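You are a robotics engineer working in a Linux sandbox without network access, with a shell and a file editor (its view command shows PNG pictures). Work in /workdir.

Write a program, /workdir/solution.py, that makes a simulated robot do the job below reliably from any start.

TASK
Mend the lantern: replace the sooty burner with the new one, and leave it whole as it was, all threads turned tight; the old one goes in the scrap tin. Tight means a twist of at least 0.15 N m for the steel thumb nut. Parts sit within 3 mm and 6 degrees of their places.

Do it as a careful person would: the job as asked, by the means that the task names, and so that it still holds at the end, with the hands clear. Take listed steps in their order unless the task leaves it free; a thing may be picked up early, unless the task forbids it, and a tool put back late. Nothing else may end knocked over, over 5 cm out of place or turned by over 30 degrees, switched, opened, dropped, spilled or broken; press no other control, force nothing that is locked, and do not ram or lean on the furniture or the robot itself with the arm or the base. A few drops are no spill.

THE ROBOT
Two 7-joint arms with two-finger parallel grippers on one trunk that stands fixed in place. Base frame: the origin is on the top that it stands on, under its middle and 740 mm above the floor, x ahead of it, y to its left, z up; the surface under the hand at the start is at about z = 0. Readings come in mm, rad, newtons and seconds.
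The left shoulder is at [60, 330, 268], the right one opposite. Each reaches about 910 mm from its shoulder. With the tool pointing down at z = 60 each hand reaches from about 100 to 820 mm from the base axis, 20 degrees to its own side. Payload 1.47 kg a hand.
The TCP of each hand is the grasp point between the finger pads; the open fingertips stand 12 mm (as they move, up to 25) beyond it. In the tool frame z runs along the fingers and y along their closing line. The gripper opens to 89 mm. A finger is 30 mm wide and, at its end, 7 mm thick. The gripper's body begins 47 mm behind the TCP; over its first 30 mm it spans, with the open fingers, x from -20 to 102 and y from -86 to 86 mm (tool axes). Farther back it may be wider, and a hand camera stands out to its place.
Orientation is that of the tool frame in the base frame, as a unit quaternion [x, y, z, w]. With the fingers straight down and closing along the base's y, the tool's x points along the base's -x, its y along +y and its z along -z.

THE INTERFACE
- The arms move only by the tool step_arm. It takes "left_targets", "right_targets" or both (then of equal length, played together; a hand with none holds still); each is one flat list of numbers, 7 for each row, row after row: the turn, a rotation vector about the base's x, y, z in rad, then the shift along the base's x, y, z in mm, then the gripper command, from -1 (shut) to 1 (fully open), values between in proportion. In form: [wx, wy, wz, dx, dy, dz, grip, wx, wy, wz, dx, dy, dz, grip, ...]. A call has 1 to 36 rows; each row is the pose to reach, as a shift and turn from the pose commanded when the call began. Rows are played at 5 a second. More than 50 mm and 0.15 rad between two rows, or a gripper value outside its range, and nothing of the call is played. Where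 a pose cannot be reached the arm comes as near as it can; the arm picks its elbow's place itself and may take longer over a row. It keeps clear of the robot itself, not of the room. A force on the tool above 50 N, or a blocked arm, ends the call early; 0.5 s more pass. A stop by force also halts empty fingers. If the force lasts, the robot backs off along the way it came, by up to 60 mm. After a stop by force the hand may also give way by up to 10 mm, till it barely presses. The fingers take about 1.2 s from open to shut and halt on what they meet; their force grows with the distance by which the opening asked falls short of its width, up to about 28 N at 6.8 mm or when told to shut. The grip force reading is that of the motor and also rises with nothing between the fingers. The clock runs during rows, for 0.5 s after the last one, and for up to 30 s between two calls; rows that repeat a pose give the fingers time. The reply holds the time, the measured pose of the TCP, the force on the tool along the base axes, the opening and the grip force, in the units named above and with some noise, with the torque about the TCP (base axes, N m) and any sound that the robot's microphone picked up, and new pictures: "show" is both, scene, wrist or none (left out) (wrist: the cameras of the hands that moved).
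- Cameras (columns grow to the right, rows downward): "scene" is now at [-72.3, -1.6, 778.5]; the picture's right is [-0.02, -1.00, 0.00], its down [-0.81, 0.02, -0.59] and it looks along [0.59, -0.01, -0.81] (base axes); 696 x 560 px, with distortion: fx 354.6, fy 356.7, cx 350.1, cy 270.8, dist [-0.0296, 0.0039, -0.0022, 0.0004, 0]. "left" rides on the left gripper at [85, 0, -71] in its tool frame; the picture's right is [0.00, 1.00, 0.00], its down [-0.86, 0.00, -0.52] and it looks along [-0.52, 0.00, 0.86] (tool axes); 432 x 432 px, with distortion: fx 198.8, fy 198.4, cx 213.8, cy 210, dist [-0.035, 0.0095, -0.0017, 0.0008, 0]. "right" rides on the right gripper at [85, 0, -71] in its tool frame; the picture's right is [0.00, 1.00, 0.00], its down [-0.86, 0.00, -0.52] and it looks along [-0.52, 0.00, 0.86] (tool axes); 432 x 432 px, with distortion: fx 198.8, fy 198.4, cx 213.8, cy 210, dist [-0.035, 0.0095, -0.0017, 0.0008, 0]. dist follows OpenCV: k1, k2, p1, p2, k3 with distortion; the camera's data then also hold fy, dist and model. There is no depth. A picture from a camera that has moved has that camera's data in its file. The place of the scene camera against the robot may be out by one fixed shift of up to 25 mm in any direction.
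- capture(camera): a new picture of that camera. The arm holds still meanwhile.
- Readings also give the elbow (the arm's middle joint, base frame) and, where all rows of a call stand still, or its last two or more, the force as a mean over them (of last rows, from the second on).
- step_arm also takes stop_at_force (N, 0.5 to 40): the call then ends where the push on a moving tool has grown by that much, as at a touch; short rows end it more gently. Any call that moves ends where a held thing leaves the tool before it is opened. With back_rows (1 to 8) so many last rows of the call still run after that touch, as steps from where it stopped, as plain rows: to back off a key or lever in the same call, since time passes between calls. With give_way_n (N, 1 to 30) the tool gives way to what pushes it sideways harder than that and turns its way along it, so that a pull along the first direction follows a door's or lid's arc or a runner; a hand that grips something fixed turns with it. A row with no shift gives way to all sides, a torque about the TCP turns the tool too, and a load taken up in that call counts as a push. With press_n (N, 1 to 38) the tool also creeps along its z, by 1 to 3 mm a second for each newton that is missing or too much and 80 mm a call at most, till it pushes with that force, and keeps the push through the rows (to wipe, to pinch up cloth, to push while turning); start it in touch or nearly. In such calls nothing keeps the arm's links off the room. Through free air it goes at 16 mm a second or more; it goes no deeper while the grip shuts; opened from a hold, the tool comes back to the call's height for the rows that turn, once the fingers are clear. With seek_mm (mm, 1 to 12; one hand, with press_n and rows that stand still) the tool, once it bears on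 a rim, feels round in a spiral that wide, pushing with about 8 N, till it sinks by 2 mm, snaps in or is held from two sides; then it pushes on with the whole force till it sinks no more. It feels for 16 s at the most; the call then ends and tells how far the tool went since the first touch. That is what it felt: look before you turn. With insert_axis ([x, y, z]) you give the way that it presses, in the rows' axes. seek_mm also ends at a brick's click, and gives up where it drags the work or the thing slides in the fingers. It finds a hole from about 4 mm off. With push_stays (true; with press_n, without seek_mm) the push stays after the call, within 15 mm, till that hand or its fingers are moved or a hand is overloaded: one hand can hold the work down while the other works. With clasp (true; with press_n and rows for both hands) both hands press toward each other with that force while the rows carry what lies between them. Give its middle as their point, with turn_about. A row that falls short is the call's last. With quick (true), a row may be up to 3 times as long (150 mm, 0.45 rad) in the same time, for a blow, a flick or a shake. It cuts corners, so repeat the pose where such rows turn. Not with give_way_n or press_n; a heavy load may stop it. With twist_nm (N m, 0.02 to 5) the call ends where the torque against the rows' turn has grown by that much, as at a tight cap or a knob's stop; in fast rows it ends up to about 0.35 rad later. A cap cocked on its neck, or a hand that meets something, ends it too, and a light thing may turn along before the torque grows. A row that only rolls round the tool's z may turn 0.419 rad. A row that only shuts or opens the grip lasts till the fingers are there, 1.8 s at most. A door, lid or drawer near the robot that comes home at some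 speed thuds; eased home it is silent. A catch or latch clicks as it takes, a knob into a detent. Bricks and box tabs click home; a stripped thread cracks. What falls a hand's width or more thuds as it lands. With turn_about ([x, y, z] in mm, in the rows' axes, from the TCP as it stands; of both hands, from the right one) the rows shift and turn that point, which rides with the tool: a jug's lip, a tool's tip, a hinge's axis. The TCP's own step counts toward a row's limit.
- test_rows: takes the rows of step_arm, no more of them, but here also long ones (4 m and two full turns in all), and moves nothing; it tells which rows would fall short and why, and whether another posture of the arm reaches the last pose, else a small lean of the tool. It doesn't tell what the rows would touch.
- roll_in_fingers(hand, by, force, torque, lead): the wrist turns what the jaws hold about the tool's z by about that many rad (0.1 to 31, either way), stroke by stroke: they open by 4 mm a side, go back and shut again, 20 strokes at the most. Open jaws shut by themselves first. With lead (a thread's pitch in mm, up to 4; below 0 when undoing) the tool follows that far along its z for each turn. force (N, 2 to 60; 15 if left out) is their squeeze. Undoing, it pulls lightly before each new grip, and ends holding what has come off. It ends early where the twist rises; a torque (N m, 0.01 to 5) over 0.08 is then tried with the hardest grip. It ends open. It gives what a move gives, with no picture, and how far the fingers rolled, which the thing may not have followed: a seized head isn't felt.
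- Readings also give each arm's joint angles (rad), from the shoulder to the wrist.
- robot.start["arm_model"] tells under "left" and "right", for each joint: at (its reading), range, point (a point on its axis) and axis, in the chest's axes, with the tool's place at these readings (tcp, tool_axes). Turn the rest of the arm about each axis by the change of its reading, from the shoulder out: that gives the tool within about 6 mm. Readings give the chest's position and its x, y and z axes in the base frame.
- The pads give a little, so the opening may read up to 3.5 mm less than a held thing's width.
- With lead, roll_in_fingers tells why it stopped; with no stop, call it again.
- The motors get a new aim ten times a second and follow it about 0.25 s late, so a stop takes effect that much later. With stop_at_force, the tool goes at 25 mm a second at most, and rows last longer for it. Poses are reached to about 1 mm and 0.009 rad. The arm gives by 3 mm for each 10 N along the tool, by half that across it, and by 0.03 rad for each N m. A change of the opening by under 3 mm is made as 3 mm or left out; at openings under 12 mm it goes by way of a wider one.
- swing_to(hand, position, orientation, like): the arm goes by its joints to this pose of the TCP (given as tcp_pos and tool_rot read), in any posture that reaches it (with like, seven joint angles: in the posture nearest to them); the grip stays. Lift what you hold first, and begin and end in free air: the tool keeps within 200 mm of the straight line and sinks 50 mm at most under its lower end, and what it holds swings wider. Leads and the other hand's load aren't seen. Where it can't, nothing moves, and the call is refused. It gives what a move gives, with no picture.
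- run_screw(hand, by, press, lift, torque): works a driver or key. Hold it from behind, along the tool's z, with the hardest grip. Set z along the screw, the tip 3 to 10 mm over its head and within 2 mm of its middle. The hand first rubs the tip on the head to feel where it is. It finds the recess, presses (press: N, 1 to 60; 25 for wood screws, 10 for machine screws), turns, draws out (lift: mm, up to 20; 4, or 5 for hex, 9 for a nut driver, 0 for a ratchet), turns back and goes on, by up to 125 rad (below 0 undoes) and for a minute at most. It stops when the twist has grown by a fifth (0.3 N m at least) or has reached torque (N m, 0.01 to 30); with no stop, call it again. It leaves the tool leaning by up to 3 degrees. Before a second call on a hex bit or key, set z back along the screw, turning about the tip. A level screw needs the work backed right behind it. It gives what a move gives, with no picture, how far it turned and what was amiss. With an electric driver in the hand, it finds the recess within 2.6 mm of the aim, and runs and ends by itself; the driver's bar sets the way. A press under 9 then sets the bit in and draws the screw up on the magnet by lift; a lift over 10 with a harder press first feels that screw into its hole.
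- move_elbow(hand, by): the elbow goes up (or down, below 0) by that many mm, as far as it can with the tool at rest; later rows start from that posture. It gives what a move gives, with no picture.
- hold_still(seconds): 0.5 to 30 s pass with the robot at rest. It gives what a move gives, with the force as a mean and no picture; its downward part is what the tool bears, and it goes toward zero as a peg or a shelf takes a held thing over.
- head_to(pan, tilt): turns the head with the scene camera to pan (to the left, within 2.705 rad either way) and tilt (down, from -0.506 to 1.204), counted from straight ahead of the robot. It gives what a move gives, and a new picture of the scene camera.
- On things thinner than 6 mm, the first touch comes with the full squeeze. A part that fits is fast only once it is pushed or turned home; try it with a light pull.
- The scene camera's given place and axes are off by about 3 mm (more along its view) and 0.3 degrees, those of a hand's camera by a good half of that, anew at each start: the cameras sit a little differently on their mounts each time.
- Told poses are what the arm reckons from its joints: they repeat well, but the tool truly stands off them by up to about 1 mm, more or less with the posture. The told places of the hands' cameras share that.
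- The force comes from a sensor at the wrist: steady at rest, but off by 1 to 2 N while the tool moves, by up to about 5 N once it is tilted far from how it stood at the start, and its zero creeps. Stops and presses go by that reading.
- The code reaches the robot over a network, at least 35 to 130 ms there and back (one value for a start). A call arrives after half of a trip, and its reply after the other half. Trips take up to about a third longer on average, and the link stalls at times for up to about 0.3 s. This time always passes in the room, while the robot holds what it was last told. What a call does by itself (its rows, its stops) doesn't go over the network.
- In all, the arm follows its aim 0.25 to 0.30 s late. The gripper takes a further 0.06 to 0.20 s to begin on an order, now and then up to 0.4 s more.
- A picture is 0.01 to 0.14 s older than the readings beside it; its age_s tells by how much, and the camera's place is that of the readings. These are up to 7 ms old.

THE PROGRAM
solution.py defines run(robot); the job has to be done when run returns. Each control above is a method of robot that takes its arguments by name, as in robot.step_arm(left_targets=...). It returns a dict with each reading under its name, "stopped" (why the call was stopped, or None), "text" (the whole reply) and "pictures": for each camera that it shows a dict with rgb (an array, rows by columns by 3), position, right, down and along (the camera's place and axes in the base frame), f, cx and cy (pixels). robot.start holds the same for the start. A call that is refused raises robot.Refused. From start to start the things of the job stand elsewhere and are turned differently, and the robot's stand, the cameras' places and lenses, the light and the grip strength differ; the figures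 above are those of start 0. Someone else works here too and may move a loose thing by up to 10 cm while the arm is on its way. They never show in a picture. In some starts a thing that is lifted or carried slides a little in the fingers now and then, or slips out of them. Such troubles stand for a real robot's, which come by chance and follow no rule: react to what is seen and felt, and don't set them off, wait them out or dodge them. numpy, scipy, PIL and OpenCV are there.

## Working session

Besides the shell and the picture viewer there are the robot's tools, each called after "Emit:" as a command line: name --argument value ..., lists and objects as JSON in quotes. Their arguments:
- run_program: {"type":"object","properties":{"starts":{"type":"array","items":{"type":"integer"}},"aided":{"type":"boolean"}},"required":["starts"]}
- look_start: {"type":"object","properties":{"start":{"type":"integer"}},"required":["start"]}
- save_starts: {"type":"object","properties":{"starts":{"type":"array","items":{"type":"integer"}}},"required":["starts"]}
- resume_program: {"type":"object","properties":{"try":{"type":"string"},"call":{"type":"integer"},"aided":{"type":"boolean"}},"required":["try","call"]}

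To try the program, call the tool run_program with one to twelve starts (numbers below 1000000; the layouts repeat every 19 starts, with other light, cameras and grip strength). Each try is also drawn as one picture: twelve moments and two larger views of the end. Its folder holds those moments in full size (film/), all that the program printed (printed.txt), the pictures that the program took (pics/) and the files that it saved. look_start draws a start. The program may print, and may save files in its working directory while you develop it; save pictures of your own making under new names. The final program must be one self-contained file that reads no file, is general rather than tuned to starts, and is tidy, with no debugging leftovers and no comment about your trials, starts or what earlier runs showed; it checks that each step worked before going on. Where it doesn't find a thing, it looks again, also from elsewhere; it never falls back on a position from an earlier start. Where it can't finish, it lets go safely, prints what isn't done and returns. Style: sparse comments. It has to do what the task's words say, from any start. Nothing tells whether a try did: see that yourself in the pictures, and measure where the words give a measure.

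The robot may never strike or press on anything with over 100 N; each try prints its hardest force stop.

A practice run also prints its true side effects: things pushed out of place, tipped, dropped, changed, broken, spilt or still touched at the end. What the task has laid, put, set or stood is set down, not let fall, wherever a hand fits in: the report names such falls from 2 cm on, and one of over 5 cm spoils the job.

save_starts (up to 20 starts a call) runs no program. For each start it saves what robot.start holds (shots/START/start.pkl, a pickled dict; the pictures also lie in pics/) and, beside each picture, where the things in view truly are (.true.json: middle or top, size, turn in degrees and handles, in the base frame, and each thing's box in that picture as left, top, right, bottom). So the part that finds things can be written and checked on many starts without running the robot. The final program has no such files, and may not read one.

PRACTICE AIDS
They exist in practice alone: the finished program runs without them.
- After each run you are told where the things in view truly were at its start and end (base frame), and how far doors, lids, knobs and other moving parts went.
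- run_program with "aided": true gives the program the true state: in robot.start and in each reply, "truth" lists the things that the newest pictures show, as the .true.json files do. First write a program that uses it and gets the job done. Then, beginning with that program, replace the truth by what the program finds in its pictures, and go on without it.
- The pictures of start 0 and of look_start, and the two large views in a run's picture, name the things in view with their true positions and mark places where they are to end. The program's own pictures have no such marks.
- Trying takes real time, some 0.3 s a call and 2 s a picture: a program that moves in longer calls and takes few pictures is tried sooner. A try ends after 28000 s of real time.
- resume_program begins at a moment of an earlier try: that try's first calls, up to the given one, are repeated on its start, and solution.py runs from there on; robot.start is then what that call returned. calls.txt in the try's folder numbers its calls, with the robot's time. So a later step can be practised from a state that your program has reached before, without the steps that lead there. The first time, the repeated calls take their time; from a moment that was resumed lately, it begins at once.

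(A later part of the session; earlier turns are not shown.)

```bash
cd /workdir && ls && ls src dev && wc -l src/*
```

```text
dev
pics
runs
shots
solution.py
src
start0
dev:
a.png
b.png
ba.py
ba2.py
base.py
cal.pkl
dbg.py
e1.py
e10.py
e11.py
e12.py
e13.py
e14.py
e15.py
e16.py
e17.py
e18.py
e19.py
e2.py
e20.py
e21.py
e22.py
e3.py
e4.py
e5.py
e6.py
e7.py
e8.py
e9.py
ed.py
fake.py
k0.py
k1.py
lib.py
mk.py
mont.py
p0.py
p1.py
p2.py
p3.py
q0.py
r1.py
r2.py
r3.py
r4.py
r5.py
r6.py
r7.py
rec.py
t0.py
t1.py
t2.py
t3.py
t4.py
v1.py
v2.py
v3.py
v4.py
v5.py
v6.py
v7.py
v8.py
vis.py

src:
10_shapes.py
15_arms.py
20_sight.py
30_room.py
40_things.py
50_hands.py
55_eyes.py
60_planner.py
70_handling.py
80_job.py
  184 src/10_shapes.py
  104 src/15_arms.py
  234 src/20_sight.py
  113 src/30_room.py
   99 src/40_things.py
  106 src/50_hands.py
  144 src/55_eyes.py
  264 src/60_planner.py
  273 src/70_handling.py
  147 src/80_job.py
 1668 total
```

```bash
cd /workdir && cat src/0* src/10_shapes* src/15_arms* src/20_sight* 2>/dev/null
```

```text
"""Mend the lantern: take it apart, swap the burner, build it up again and tighten the nuts.

Lengths are in mm and angles in rad. A pose is a 4x4 matrix in the base frame.
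"""
from copy import copy
from dataclasses import dataclass
from functools import partial
from itertools import islice, product

import cv2
import numpy as np
from scipy.ndimage import gaussian_filter1d, maximum_filter
from scipy.sparse.csgraph import dijkstra
from scipy.spatial import ConvexHull
from scipy.spatial.distance import cdist
from scipy.spatial.transform import Rotation

DEG = np.pi / 180
UP = np.array([0.0, 0.0, 1.0])
HANDS = ("left", "right")


class Trouble(Exception):
    """A step did not work."""


# ---------------------------------------------------------------- poses

def norm(v):
    return np.linalg.norm(v, axis=-1)


def wrap(angle):
    return (angle + np.pi) % (2 * np.pi) - np.pi


def pose(shift=(0, 0, 0), turn=(0, 0, 0)):
    T = np.eye(4)
    T[:3, :3] = cv2.Rodrigues(np.array(turn, float))[0]
    T[:3, 3] = shift
    return T


def standing(x, y, z=0.0, yaw=0.0):
    return pose((x, y, z), (0, 0, yaw))


def downward(x, y, z, yaw=0.0, lean=0.0):
    """Tool pose with the fingers down and the camera toward yaw; lean tips the fingers that way."""
    return standing(x, y, z, yaw) @ pose(turn=(np.pi, 0, 0)) @ pose(turn=(0, lean, 0))


def raised(T, dz):
    return pose((0, 0, dz)) @ T


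def spun(T, angle):
    """T turned about the upright through its own origin."""
    return pose(T[:3, 3], (0, 0, angle)) @ pose(-T[:3, 3]) @ T


def backed(tool, distance):
    return tool @ pose((0, 0, -distance))


def yaw_of(T):
    return np.arctan2(T[1, 0], T[0, 0])


def tilt_of(T):
    return np.arccos(np.clip(T[2, 2], -1, 1))


def turn_between(A, B):
    return Rotation.from_matrix(B[:3, :3] @ A[:3, :3].T).as_rotvec()


def between(A, B, share):
    T = pose(turn=share * turn_between(A, B)) @ A
    T[:3, 3] = A[:3, 3] + share * (B[:3, 3] - A[:3, 3])
    return T


def gap(A, B):
    return norm(A[:3, 3] - B[:3, 3])


def apply(T, points):
    return np.asarray(points, float) @ T[:3, :3].T + T[:3, 3]


def circle(n):
    angles = np.arange(n) * 2 * np.pi / n
    return np.stack([np.cos(angles), np.sin(angles)], -1)


inverse = np.linalg.inv


# ---------------------------------------------------------------- shapes of the parts

class Solid:
    """A convex piece. `look` says how its outline shows; one that `hides` covers what is behind."""

    def __init__(self, look, points, hides=True, weight=1.0):
        self.look, self.points, self.weight = look, np.asarray(points, float), weight
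        self.planes = np.unique(ConvexHull(self.points).equations.round(5), axis=0) if hides else None

    def moved(self, T):
        return Solid(self.look, apply(T, self.points), self.planes is not None, self.weight)

    def looking(self, look):
        return Solid(look, self.points, self.planes is not None, self.weight)


def turned(look, *profile, **options):
    sides = 48 if max(r for r, _ in profile) > 15 else 20
    points = [(*(r * c), z) for r, z in profile for c in circle(sides)]
    return Solid(look, points, **{"hides": len(profile) > 1, **options})


def block(look, xs, ys, zs, **options):
    return Solid(look, list(product(xs, ys, zs)), **options)


def placed(solids, T):
    return [solid.moved(T) for solid in solids]


POST = 52.0
ON_EDGE = (np.pi / 2, 0, 0)
BASE = [
    turned("blue", (66, 0), (66, 3.7), (63, 24), (59.2, 29.2), (17, 35)),
    turned("brass", (8.5, 28), (8.5, 41.3)).moved(pose((0, -45, 0))),
    *[piece.moved(pose((x, 0, 0))) for x in (POST, -POST) for piece in (
        turned("blue", (5.3, 26), (5.3, 151)),
        turned("edge", (2.85, 151), (2.85, 167), weight=2.0))],
]
COLLAR = [turned("brass", (17.4, 33), (17.4, 45.3)), turned("hole", (13.4, 45.3))]
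HOOD = [
    turned("blue", (29.8, 0), (30.4, 12), (19, 18)),
    turned("blue", (19, 12), (19, 36.5)),
    turned("blue", (25.9, 36.5), (25.9, 37.3), (8, 45)),
    block("blue", (-61.7, 61.7), (-8, 8), (7, 12), weight=1.5),
    turned(None, (10, -2), (12, 0), (10, 2)).moved(pose((0, 0, 56), ON_EDGE)),
]
HOLES = [turned("edge", (3.6, 12), weight=2.0).moved(pose((x, 0, 0))) for x in (POST, -POST)]
NUT = [
    turned("edge", (11.7, 3.6), (12.1, 14.9), weight=0.4),
    turned("edge", (12, 15)),
    turned("hole", (3.2, 15), weight=4.0),
]
BURNER = [
    turned("brass", (11, 0), (11, 9)),
    turned("brass", (28.3, 9.6), (29.3, 21.2), hides=False),
    turned(None, (28, 9.6), (28, 13)),
    turned("edge", (13.9, 14), (13.9, 31), (8, 39), weight=0.3),
    block("pale", (-5.8, 5.8), (-1.3, 1.3), (39, 42)),
    turned("brass", (5.9, 38.3), (5.9, 41.3), weight=2.5).moved(pose((0, 0, 11.8), ON_EDGE)),
]
SOOTY = [solid.looking("hole" if solid.look == "brass" else None) for solid in BURNER]
GLOBE = [
    turned("glass", (25, 0), (31, 12), (35, 25), (38, 38), (36.5, 52), (32, 66), weight=0.4),
    turned("line", (23.6, 100.5), weight=2.0),
]
TIN_RIM = [(sx * 49 + 11 * x, sy * 39 + 11 * y) for sx in (-1, 1) for sy in (-1, 1) for x, y in circle(12)]
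TIN = [Solid("edge", [(x, y, 28) for x, y in TIN_RIM], hides=False)]
OPEN_FINGERS = [piece for side in (-1, 1) for piece in (
    block("dark", (-14.1, 14), (side * 44.4, side * 47.4), (-25, 9.9)),
    block("dark", (-14, 14.6), (side * 46.4, side * 52.4), (-28, 10.45)),
    block("dark", (-9, 9), (side * 49.4, side * 57.5), (-35, -1.3)),
    block(None, (-20, 20), (side * 41.4, side * 95), (-80, -20)))]


def fingers(opening):
    """The gripper as its own camera sees it, in the tool frame."""
    tip = np.interp(opening, (0, 24, 50, 70, 89), (25, 25, 22.7, 18.5, 12)) + 1.5
    inner = opening / 2 - 1.2
    solids = [block(None, (-30, 31), (-60, 60), (-90, -45))]
    for side in (-1, 1):
        solids += [block(None, (-17, 17), (side * inner, side * (inner + 10)), (tip - 46, tip)),
                   block(None, (-12, 12), (side * inner, side * (inner + 17)), (tip - 46, tip - 8)),
                   block(None, (-19, 19), (side * (inner + 3), side * (inner + 50)), (tip - 90, tip - 34))]
    return solids


# ---------------------------------------------------------------- model of the arms

# The left arm is the mirror image of the right one.
MIRROR = {"right": np.eye(4), "left": np.diag([1.0, -1, 1, 1])}
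FOOT = {"right": np.array([60.0, -330]), "left": np.array([60.0, 330])}
OTHER = {"left": "right", "right": "left"}
CHAIN = [pose(shift, (twist * DEG, 0, 0)) for shift, twist in (
    ((0, 0, 268), 0), ((0, 0, 0), -90), ((0, -293, 0), 90), ((52.5, 0, 0), 90),
    ((77.5, -342.5, 0), 90), ((0, 0, 0), 90), ((76, 97, 0), -90))]
SENSE = np.array([1, 1, 1, -1, 1, 1, 1])
LOWEST = np.array([-2.95, -1.9, -2.95, 0.65, -2.95, -1.55, -2.95])
HIGHEST = np.array([2.95, 1.95, 2.95, 3.1, 2.95, 3.0, 2.95])


def balls(*capsules):
    """Rows of x, y, z, radius that fill the given (end, end, radius) capsules."""
    return np.array([(*point, r) for a, b, r in capsules
                     for point in np.linspace(a, b, 1 + int(np.ceil(norm(np.subtract(a, b)) / r)))])


def apart(own, others):
    """The room between each of the own balls and the nearest of the others."""
    distances = cdist(own.reshape(-1, 4)[:, :3], others[:, :3]) - others[:, 3]
    return distances.min(1, initial=1e3).reshape(own.shape[:-1]) - own[..., 3]


NO_BALLS = np.zeros((0, 4))
LINK_BALLS = [
    balls(((0, 0, 40), (0, 0, 225), 48), ((0, 0, 0), (0, 0, 0), 65), ((-60, 0, 25), (-80, 0, 25), 25)),
    balls(((0, 0, 0), (0, 0, 0), 54)),
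    balls(((0, 0, 65), (0, -110, 72), 51), ((0, -125, 35), (0, -130, 0), 48), ((0, -175, 0), (0, -220, 0), 47)),
    balls(((20, 0, -40), (52, 0, 0), 52)),
    balls(((0, 0, 45), (60, -60, 50), 47), ((70, -85, 20), (77, -200, 0), 43)),
    balls(((0, 15, -105), (0, 30, -70), 40), ((0, 35, -35), (0, 40, 0), 37)),
    balls(((0, 0, 0), (76, 0, 0), 43), ((76, 40, 0), (76, 80, 0), 42)),
    balls(((0, -20, -80), (0, -10, -145), 36), ((0, 20, -80), (0, 10, -145), 36), ((55, 0, -120), (95, 0, -82), 20),
          ((-42, -12, -102), (-42, 12, -102), 24), ((0, 60, -40), (0, 36, 6), 18), ((0, -60, -40), (0, -36, 6), 18)),
]
BALL_LINK = np.concatenate([[k] * len(rows) for k, rows in enumerate(LINK_BALLS)])
TRUNK = balls(((0, 0, 15), (0, 0, 15), 60), ((-85, 0, 90), (48, 0, 90), 34), ((0, 0, 110), (-160, 0, 800), 27),
              ((-140, 0, 850), (-140, 0, 850), 125))


def links(joints):
    """Frames of the right arm's foot and links for rows of joint angles; the last is the tool's."""
    angles = np.atleast_2d(joints) * SENSE + (0, 0, 0, np.pi, 0, 0, 0)
    spins = np.tile(np.eye(4), (*angles.shape, 1, 1))
    spins[..., 0, 0] = spins[..., 1, 1] = np.cos(angles)
    spins[..., 1, 0], spins[..., 0, 1] = np.sin(angles), -np.sin(angles)
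    spins[:, 6, 2, 3] = 150
    frames = [np.tile(standing(*FOOT["right"]), (len(angles), 1, 1))]
    for k, step in enumerate(CHAIN):
        frames.append(frames[-1] @ step @ spins[:, k])
    return np.stack(frames, 1)


def tool_at(side, joints):
    return MIRROR[side] @ links(joints)[0, -1] @ MIRROR[side]


def body(side, joints, load=NO_BALLS):
    """Balls that fill the arm and its load (balls in the tool frame), for rows of joint angles."""
    rows = np.vstack([*LINK_BALLS, load @ MIRROR[side]])
    frames = links(joints)[:, np.append(BALL_LINK, np.full(len(load), 7))]
    centres = (frames[..., :3, :3] @ rows[:, :3, None])[..., 0] + frames[..., :3, 3]
    return np.concatenate([centres, np.tile(rows[:, 3:], (len(frames), 1, 1))], -1) @ MIRROR[side]


def postures(side, tools, swivel=0.0):
    """Elbow-up joint angles for each tool pose, with the third joint at swivel, and which are valid."""
    goals = MIRROR[side] @ np.reshape(tools, (-1, 4, 4)) @ MIRROR[side]
    flange = goals[:, :3, 3] - 247 * goals[:, :3, 2] - (*FOOT["right"], 268)
    heading = np.arctan2(flange[:, 1], flange[:, 0])
    outward = np.c_[np.cos(heading), np.sin(heading), 0 * heading]
    pitch = np.arctan2((goals[:, :3, 2] * outward).sum(1), -goals[:, 2, 2])
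    out, up = norm(flange[:, :2]) - 76 * np.cos(pitch), flange[:, 2] - 76 * np.sin(pitch)
    upper, lower = np.hypot(293, 52.5), np.hypot(342.5, 77.5)
    span = np.clip(np.hypot(out, up), 60, upper + lower - 1)
    q = np.zeros((len(goals), 7))
    q[:, 0] = heading
    q[:, 1] = (np.arctan2(out, up) - np.arccos((upper ** 2 + span ** 2 - lower ** 2) / (2 * upper * span))
               - np.arctan2(52.5, 293))
    q[:, 3] = (np.arccos((span ** 2 - upper ** 2 - lower ** 2) / (2 * upper * lower))
               + np.arctan2(52.5, 293) + np.arctan2(77.5, 342.5))
    q[:, 5] = np.pi - q[:, 3] - q[:, 1] - pitch
    unrolled = links(q)[:, -1]
    q[:, 6] = np.arctan2(*[(goals[:, :3, 0] * unrolled[:, :3, k]).sum(1) for k in (1, 0)])
    q[:, 2] = swivel
    q[:, 0] -= swivel
    free = [0, 1, 3, 4, 5, 6]
    for _ in range(12):
        frames = links(q)
        tool, axes = frames[:, -1], frames[:, 1:, :3, 2][:, free]
        miss = np.c_[(goals[:, :3, 3] - tool[:, :3, 3]) / 300,
                     0.5 * np.cross(tool[:, :3, :3], goals[:, :3, :3], axis=1).sum(2)]
        if abs(miss).max() < 1e-4:
            break
        rates = np.concatenate([np.cross(axes, tool[:, None, :3, 3] - frames[:, 1:, :3, 3][:, free]) / 300, axes], -1)
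        step = np.linalg.solve(rates @ rates.transpose(0, 2, 1) + 1e-4 * np.eye(6), rates @ miss[..., None])[..., 0]
        q[:, free] += SENSE[free] * step / np.maximum(1, 2 * abs(step).max(1, keepdims=True))
    q[:, [0, 4, 6]] = wrap(q[:, [0, 4, 6]])
    return q, (norm(miss) < 1e-3) & (q > LOWEST).all(1) & (q < HIGHEST).all(1)


# ---------------------------------------------------------------- fitting shapes to pictures

class Mount:
    """How a camera truly sits against its told place: a shift and a turn in its own axes."""

    def __init__(self, shift, turn):
        self.error = np.zeros(6)
        self.certainty = np.diag([shift ** -2.0] * 3 + [turn ** -2.0] * 3)


class View:
    """A picture with its camera. `screens` are (solids, pose) pairs that may hide other things."""

    def __init__(self, picture, mount, screens=()):
        self.rgb = np.asarray(picture["rgb"], np.float32)
        self.tones = np.log(self.rgb + 40) @ TONES
        self.told = np.eye(4)
        self.told[:3] = np.array([picture[key] for key in ("right", "down", "along", "position")]).T
        self.focal = np.array([picture["f"], picture.get("fy", picture["f"])])
        self.centre = np.array([picture["cx"], picture["cy"]])
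        self.dist = picture.get("dist", (0, 0, 0, 0, 0))
        self.mount, self.screens = mount, list(screens)
        self.open = np.ones(self.rgb.shape[:2], np.float32)

    @property
    def camera(self):
        return self.told @ pose(self.mount.error[:3], self.mount.error[3:])

    def pixels(self, local):
        depth = np.maximum(local[..., 2], 1e-3)
        x, y = np.clip(local[..., 0] / depth, -3, 3), np.clip(local[..., 1] / depth, -3, 3)
        k1, k2, p1, p2, k3 = self.dist
        r2 = np.minimum(x * x + y * y, 3)
        k = 1 + r2 * (k1 + r2 * (k2 + r2 * k3))
        bent = np.stack([x * k + 2 * p1 * x * y + p2 * (r2 + 2 * x * x),
                         y * k + p1 * (r2 + 2 * y * y) + 2 * p2 * x * y], -1)
        return bent * self.focal + self.centre

    def project(self, points):
        return self.pixels(apply(inverse(self.camera), points))

    def paint(self, mask, points):
        local = apply(inverse(self.camera), points)
        local = local[local[:, 2] > 0.25 * norm(local)]
        if len(local) > 2:
            cv2.fillConvexPoly(mask, cv2.convexHull(self.pixels(local).round().astype(np.int32)), 0)

    def blank(self, robot_balls):
        """Leave out the parts of the picture that show the robot."""
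        for ball in robot_balls:
            self.paint(self.open, ball[:3] + (1.2 * ball[3] + 4) * SPHERE)

    def behind(self, screens):
        view = copy(self)
        view.screens = self.screens + screens
        return view

    @property
    def clear(self):
        mask = self.open.copy()
        for solids, T in self.screens:
            for solid in solids:
                self.paint(mask, apply(T, solid.points))
        return mask


SPHERE = np.array([(*(np.cos(rise) * c), np.sin(rise)) for rise in np.arange(-75, 76, 25) * DEG for c in circle(14)])
# From red, green and blue to brightness, warmth and greenness.
TONES = np.array([[1 / 3, 1, -1], [1 / 3, 0, 2], [1 / 3, -1, -1]], np.float32)


def sample(image, pixels):
    flat = pixels.reshape(-1, 2).astype(np.float32)
    grid = np.resize(flat, (len(flat) // 1024 + 1, 1024, 2))
    values = cv2.remap(image, grid, None, cv2.INTER_LINEAR)
    return values.reshape(-1, *image.shape[2:])[:len(flat)].reshape(*pixels.shape[:-1], *image.shape[2:])


def hidden(solids, eye, points):
    """Which points lie behind one of the solids, seen from eye."""
    covered = np.zeros(len(points), bool)
    for solid in solids:
        if solid.planes is None:
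            continue
        rate = (points - eye) @ solid.planes[:, :3].T + 1e-9
        cross = -(solid.planes[:, :3] @ eye + solid.planes[:, 3] + 0.25) / rate
        enter = np.where(rate < 0, cross, 0).max(1)
        leave = np.where(rate > 0, cross, 1).min(1)
        covered |= np.maximum(enter, 0) < np.minimum(leave, 1)
    return covered


class Outline:
    """Points on the visible outlines of a shape, in its own frame, with their normals in the picture."""

    def __init__(self, shape, T, view, spacing=2.5):
        to_camera = inverse(view.camera) @ T
        rows, looks = [np.zeros((0, 6))], []
        for solid in shape:
            local = apply(to_camera, solid.points)
            if solid.look is None or local[:, 2].min() < 5:
                continue
            order = cv2.convexHull((1e3 * local[:, :2] / local[:, 2:]).astype(np.float32), returnPoints=False)[:, 0]
            order = np.append(order, order[0])
            corners = solid.points[order]
            run = np.append(0, np.cumsum(norm(np.diff(view.pixels(local[order]), axis=0)) + 1e-6))
            stops = np.arange(spacing / 2, run[-1], spacing)
            side = np.searchsorted(run, stops) - 1
            along = corners[side + 1] - corners[side]
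            points = corners[side] + along * ((stops - run[side]) / np.diff(run)[side])[:, None]
            way = view.pixels(apply(to_camera, points + 0.01 * along)) - view.pixels(apply(to_camera, points))
            way /= norm(way)[:, None] + 1e-12
            rows.append(np.c_[points, way[:, 1], -way[:, 0], np.full(len(points), solid.weight)])
            looks += [solid.look] * len(points)
        rows = np.vstack(rows)
        eye, world = view.camera[:3, 3], apply(T, rows[:, :3])
        own_eye, looks = apply(inverse(T), eye), np.array(looks, str)
        beyond = np.where(looks == "dark", 3.0, 1.0)[:, None]
        keep = ~hidden(shape, own_eye, own_eye + beyond * (rows[:, :3] - own_eye))
        self.whole = rows[keep, 5].sum()
        for solids, S in view.screens:
            keep &= ~hidden(solids, apply(inverse(S), eye), apply(inverse(S), world))
        pixels = view.project(world)
        for reach in (-3, 3):
            keep &= sample(view.open, pixels + reach * rows[:, 3:5]) > 0.99
        self.view, self.looks = view, looks[keep]
        self.points, self.normals, self.weights = rows[keep, :3], rows[keep, 3:5], rows[keep, 5]

    def strength(self, step, bend):
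        """How well changes of tone across the outline (step: outward slope) suit each point's look."""
        light, warm, green = np.moveaxis(step, -1, 0)
        anything = np.sqrt(light ** 2 + warm ** 2 + green ** 2)
        kinds = {"blue": np.maximum(warm, 0) + 0.25 * abs(light),
                 "pale": 1.5 * np.maximum(warm, 0),
                 "glass": 4 * np.maximum(warm, 0),
                 "brass": 0.6 * np.maximum(-warm - green, 0) + 0.5 * abs(light),
                 "hole": np.maximum(light, 0),
                 "dark": np.maximum(light, 0),
                 "line": 4 * np.maximum(-bend[..., 0], 0)}
        for look, value in kinds.items():
            anything = np.where(self.looks == look, value, anything)
        return anything

    def match(self, poses, blur):
        """Mean edge strength under the outline for each of many poses."""
        tones = cv2.GaussianBlur(self.view.tones, (0, 0), blur)
        to_camera = inverse(self.view.camera) @ poses
        pixels = self.view.pixels(self.points @ to_camera[:, :3, :3].transpose(0, 2, 1) + to_camera[:, None, :3, 3])
        reach = self.normals * (0.6 + blur)
        inner, middle, outer = (sample(tones, pixels + k * reach) for k in (-1, 0, 1))
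        strength = self.strength(outer - inner, outer + inner - 2 * middle)
        return strength / (strength + 0.15) @ self.weights

    def offsets(self, T, reach):
        """How far the nearest clear edge lies from each point, in pixels, and how clear it is."""
        steps = np.arange(-reach - 2, reach + 2.1, 0.5)
        pixels = self.view.project(apply(T, self.points)) + steps[:, None, None] * self.normals
        along = self.normals[:, ::-1] * (1, -1)
        colours = sum(sample(self.view.rgb, pixels + k * along) for k in (-1, 0, 1)) / 3 + 40
        tones = (colours / colours.mean(0) - 1) @ TONES
        strength = self.strength(2 * gaussian_filter1d(tones, 1.4, 0, 1, mode="nearest"),
                                 4 * gaussian_filter1d(tones, 1.9, 0, 2, mode="nearest"))
        peaks = strength[1:-1] * ((strength[1:-1] >= strength[2:]) & (strength[1:-1] > strength[:-2]))
        best = np.argmax(np.sqrt(peaks) * np.exp(-0.7 * (steps[1:-1, None] / reach) ** 2), 0)
        index = np.arange(len(best))
        before, top, after = (strength[best + k, index] for k in (0, 1, 2))
        fine = np.clip(0.25 * (after - before) / (2 * top - before - after + 1e-9), -0.25, 0.25)
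        top = peaks[best, index]
        return steps[best + 1] + fine, top ** 2 / (top ** 2 + 0.04 ** 2)


def search(shape, T, views, span, step, yaws=(0.0,)):
    """The best of the poses on a level grid about T."""
    shifts = np.arange(-span, span + step / 2, step)
    best, best_score = T, -1.0
    for yaw in yaws:
        middle = spun(T, yaw)
        poses = np.repeat(middle[None], len(shifts) ** 2, 0)
        poses[:, :2, 3] += list(product(shifts, shifts))
        score, weight = np.zeros(len(poses)), 5.0
        for view in views:
            blur = max(0.5, 0.45 * step * view.focal[0] / gap(view.camera, T))
            outline = Outline(shape, middle, view, 2.5 + blur)
            if len(outline.points):
                score += outline.match(poses, blur)
                weight += outline.weights.sum()
        if score.max() / weight > best_score:
            best, best_score = poses[score.argmax()], score.max() / weight
    return best, best_score


def refine(shape, T, views, freedom=(50, 50, 0, 0, 0, 1), reaches=(4, 3, 2, 1.5, 1.5), calibrate=False):
    """Draw the outline onto the pictures' edges. Returns the pose and the share of it that is met.

    freedom: how far the pose may be off, as shifts along and turns about its own axes.
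    calibrate: the views are of one camera, whose mount is fitted too.
    """
    mount = views[0].mount
    prior = np.zeros((13, 13))
    prior[:6, :6] = np.diag((np.array(freedom, float) + 1e-6) ** -2)
    prior[6:12, 6:12] = mount.certainty if calibrate else 1e12 * np.eye(6)
    prior[12, 12] = 0.3 ** -2
    total, quality = np.zeros(13), 0.0
    for reach in reaches:
        normal, pull, met, seen, whole = prior.copy(), -prior @ total, 0.0, 0.0, 0.0
        for view in views:
            outline = Outline(shape, T, view)
            whole += outline.whole
            if len(outline.points) < 4:
                continue
            offset, clear = outline.offsets(T, reach)
            offset -= total[12]
            to_camera = inverse(view.camera) @ T
            local = apply(to_camera, outline.points)
            slope = ((view.pixels(local[:, None] + 0.01 * np.eye(3)) - view.pixels(local)[:, None])
                     * outline.normals[:, None]).sum(-1) / 0.01
            own = slope @ to_camera[:3, :3]
            rows = np.c_[own, np.cross(outline.points, own), -slope, -np.cross(local, slope), np.ones(len(own))]
            weight = outline.weights * clear / (1 + (offset / (0.4 * reach)) ** 2) / 1.5 ** 2
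            normal += rows.T @ (rows * weight[:, None])
            pull += rows.T @ (weight * offset)
            met += outline.weights @ (clear * (abs(offset) < 1.2))
            seen += outline.weights.sum()
        change = np.linalg.solve(normal, pull)
        total += change
        T = T @ pose(change[:3], change[3:6])
        if calibrate:
            mount.error = mount.error + change[6:12]
        quality = met / max(seen, 0.35 * whole, 1e-6)
    if calibrate:
        mount.certainty = inverse(inverse(normal)[6:12, 6:12])
    return T, quality
```

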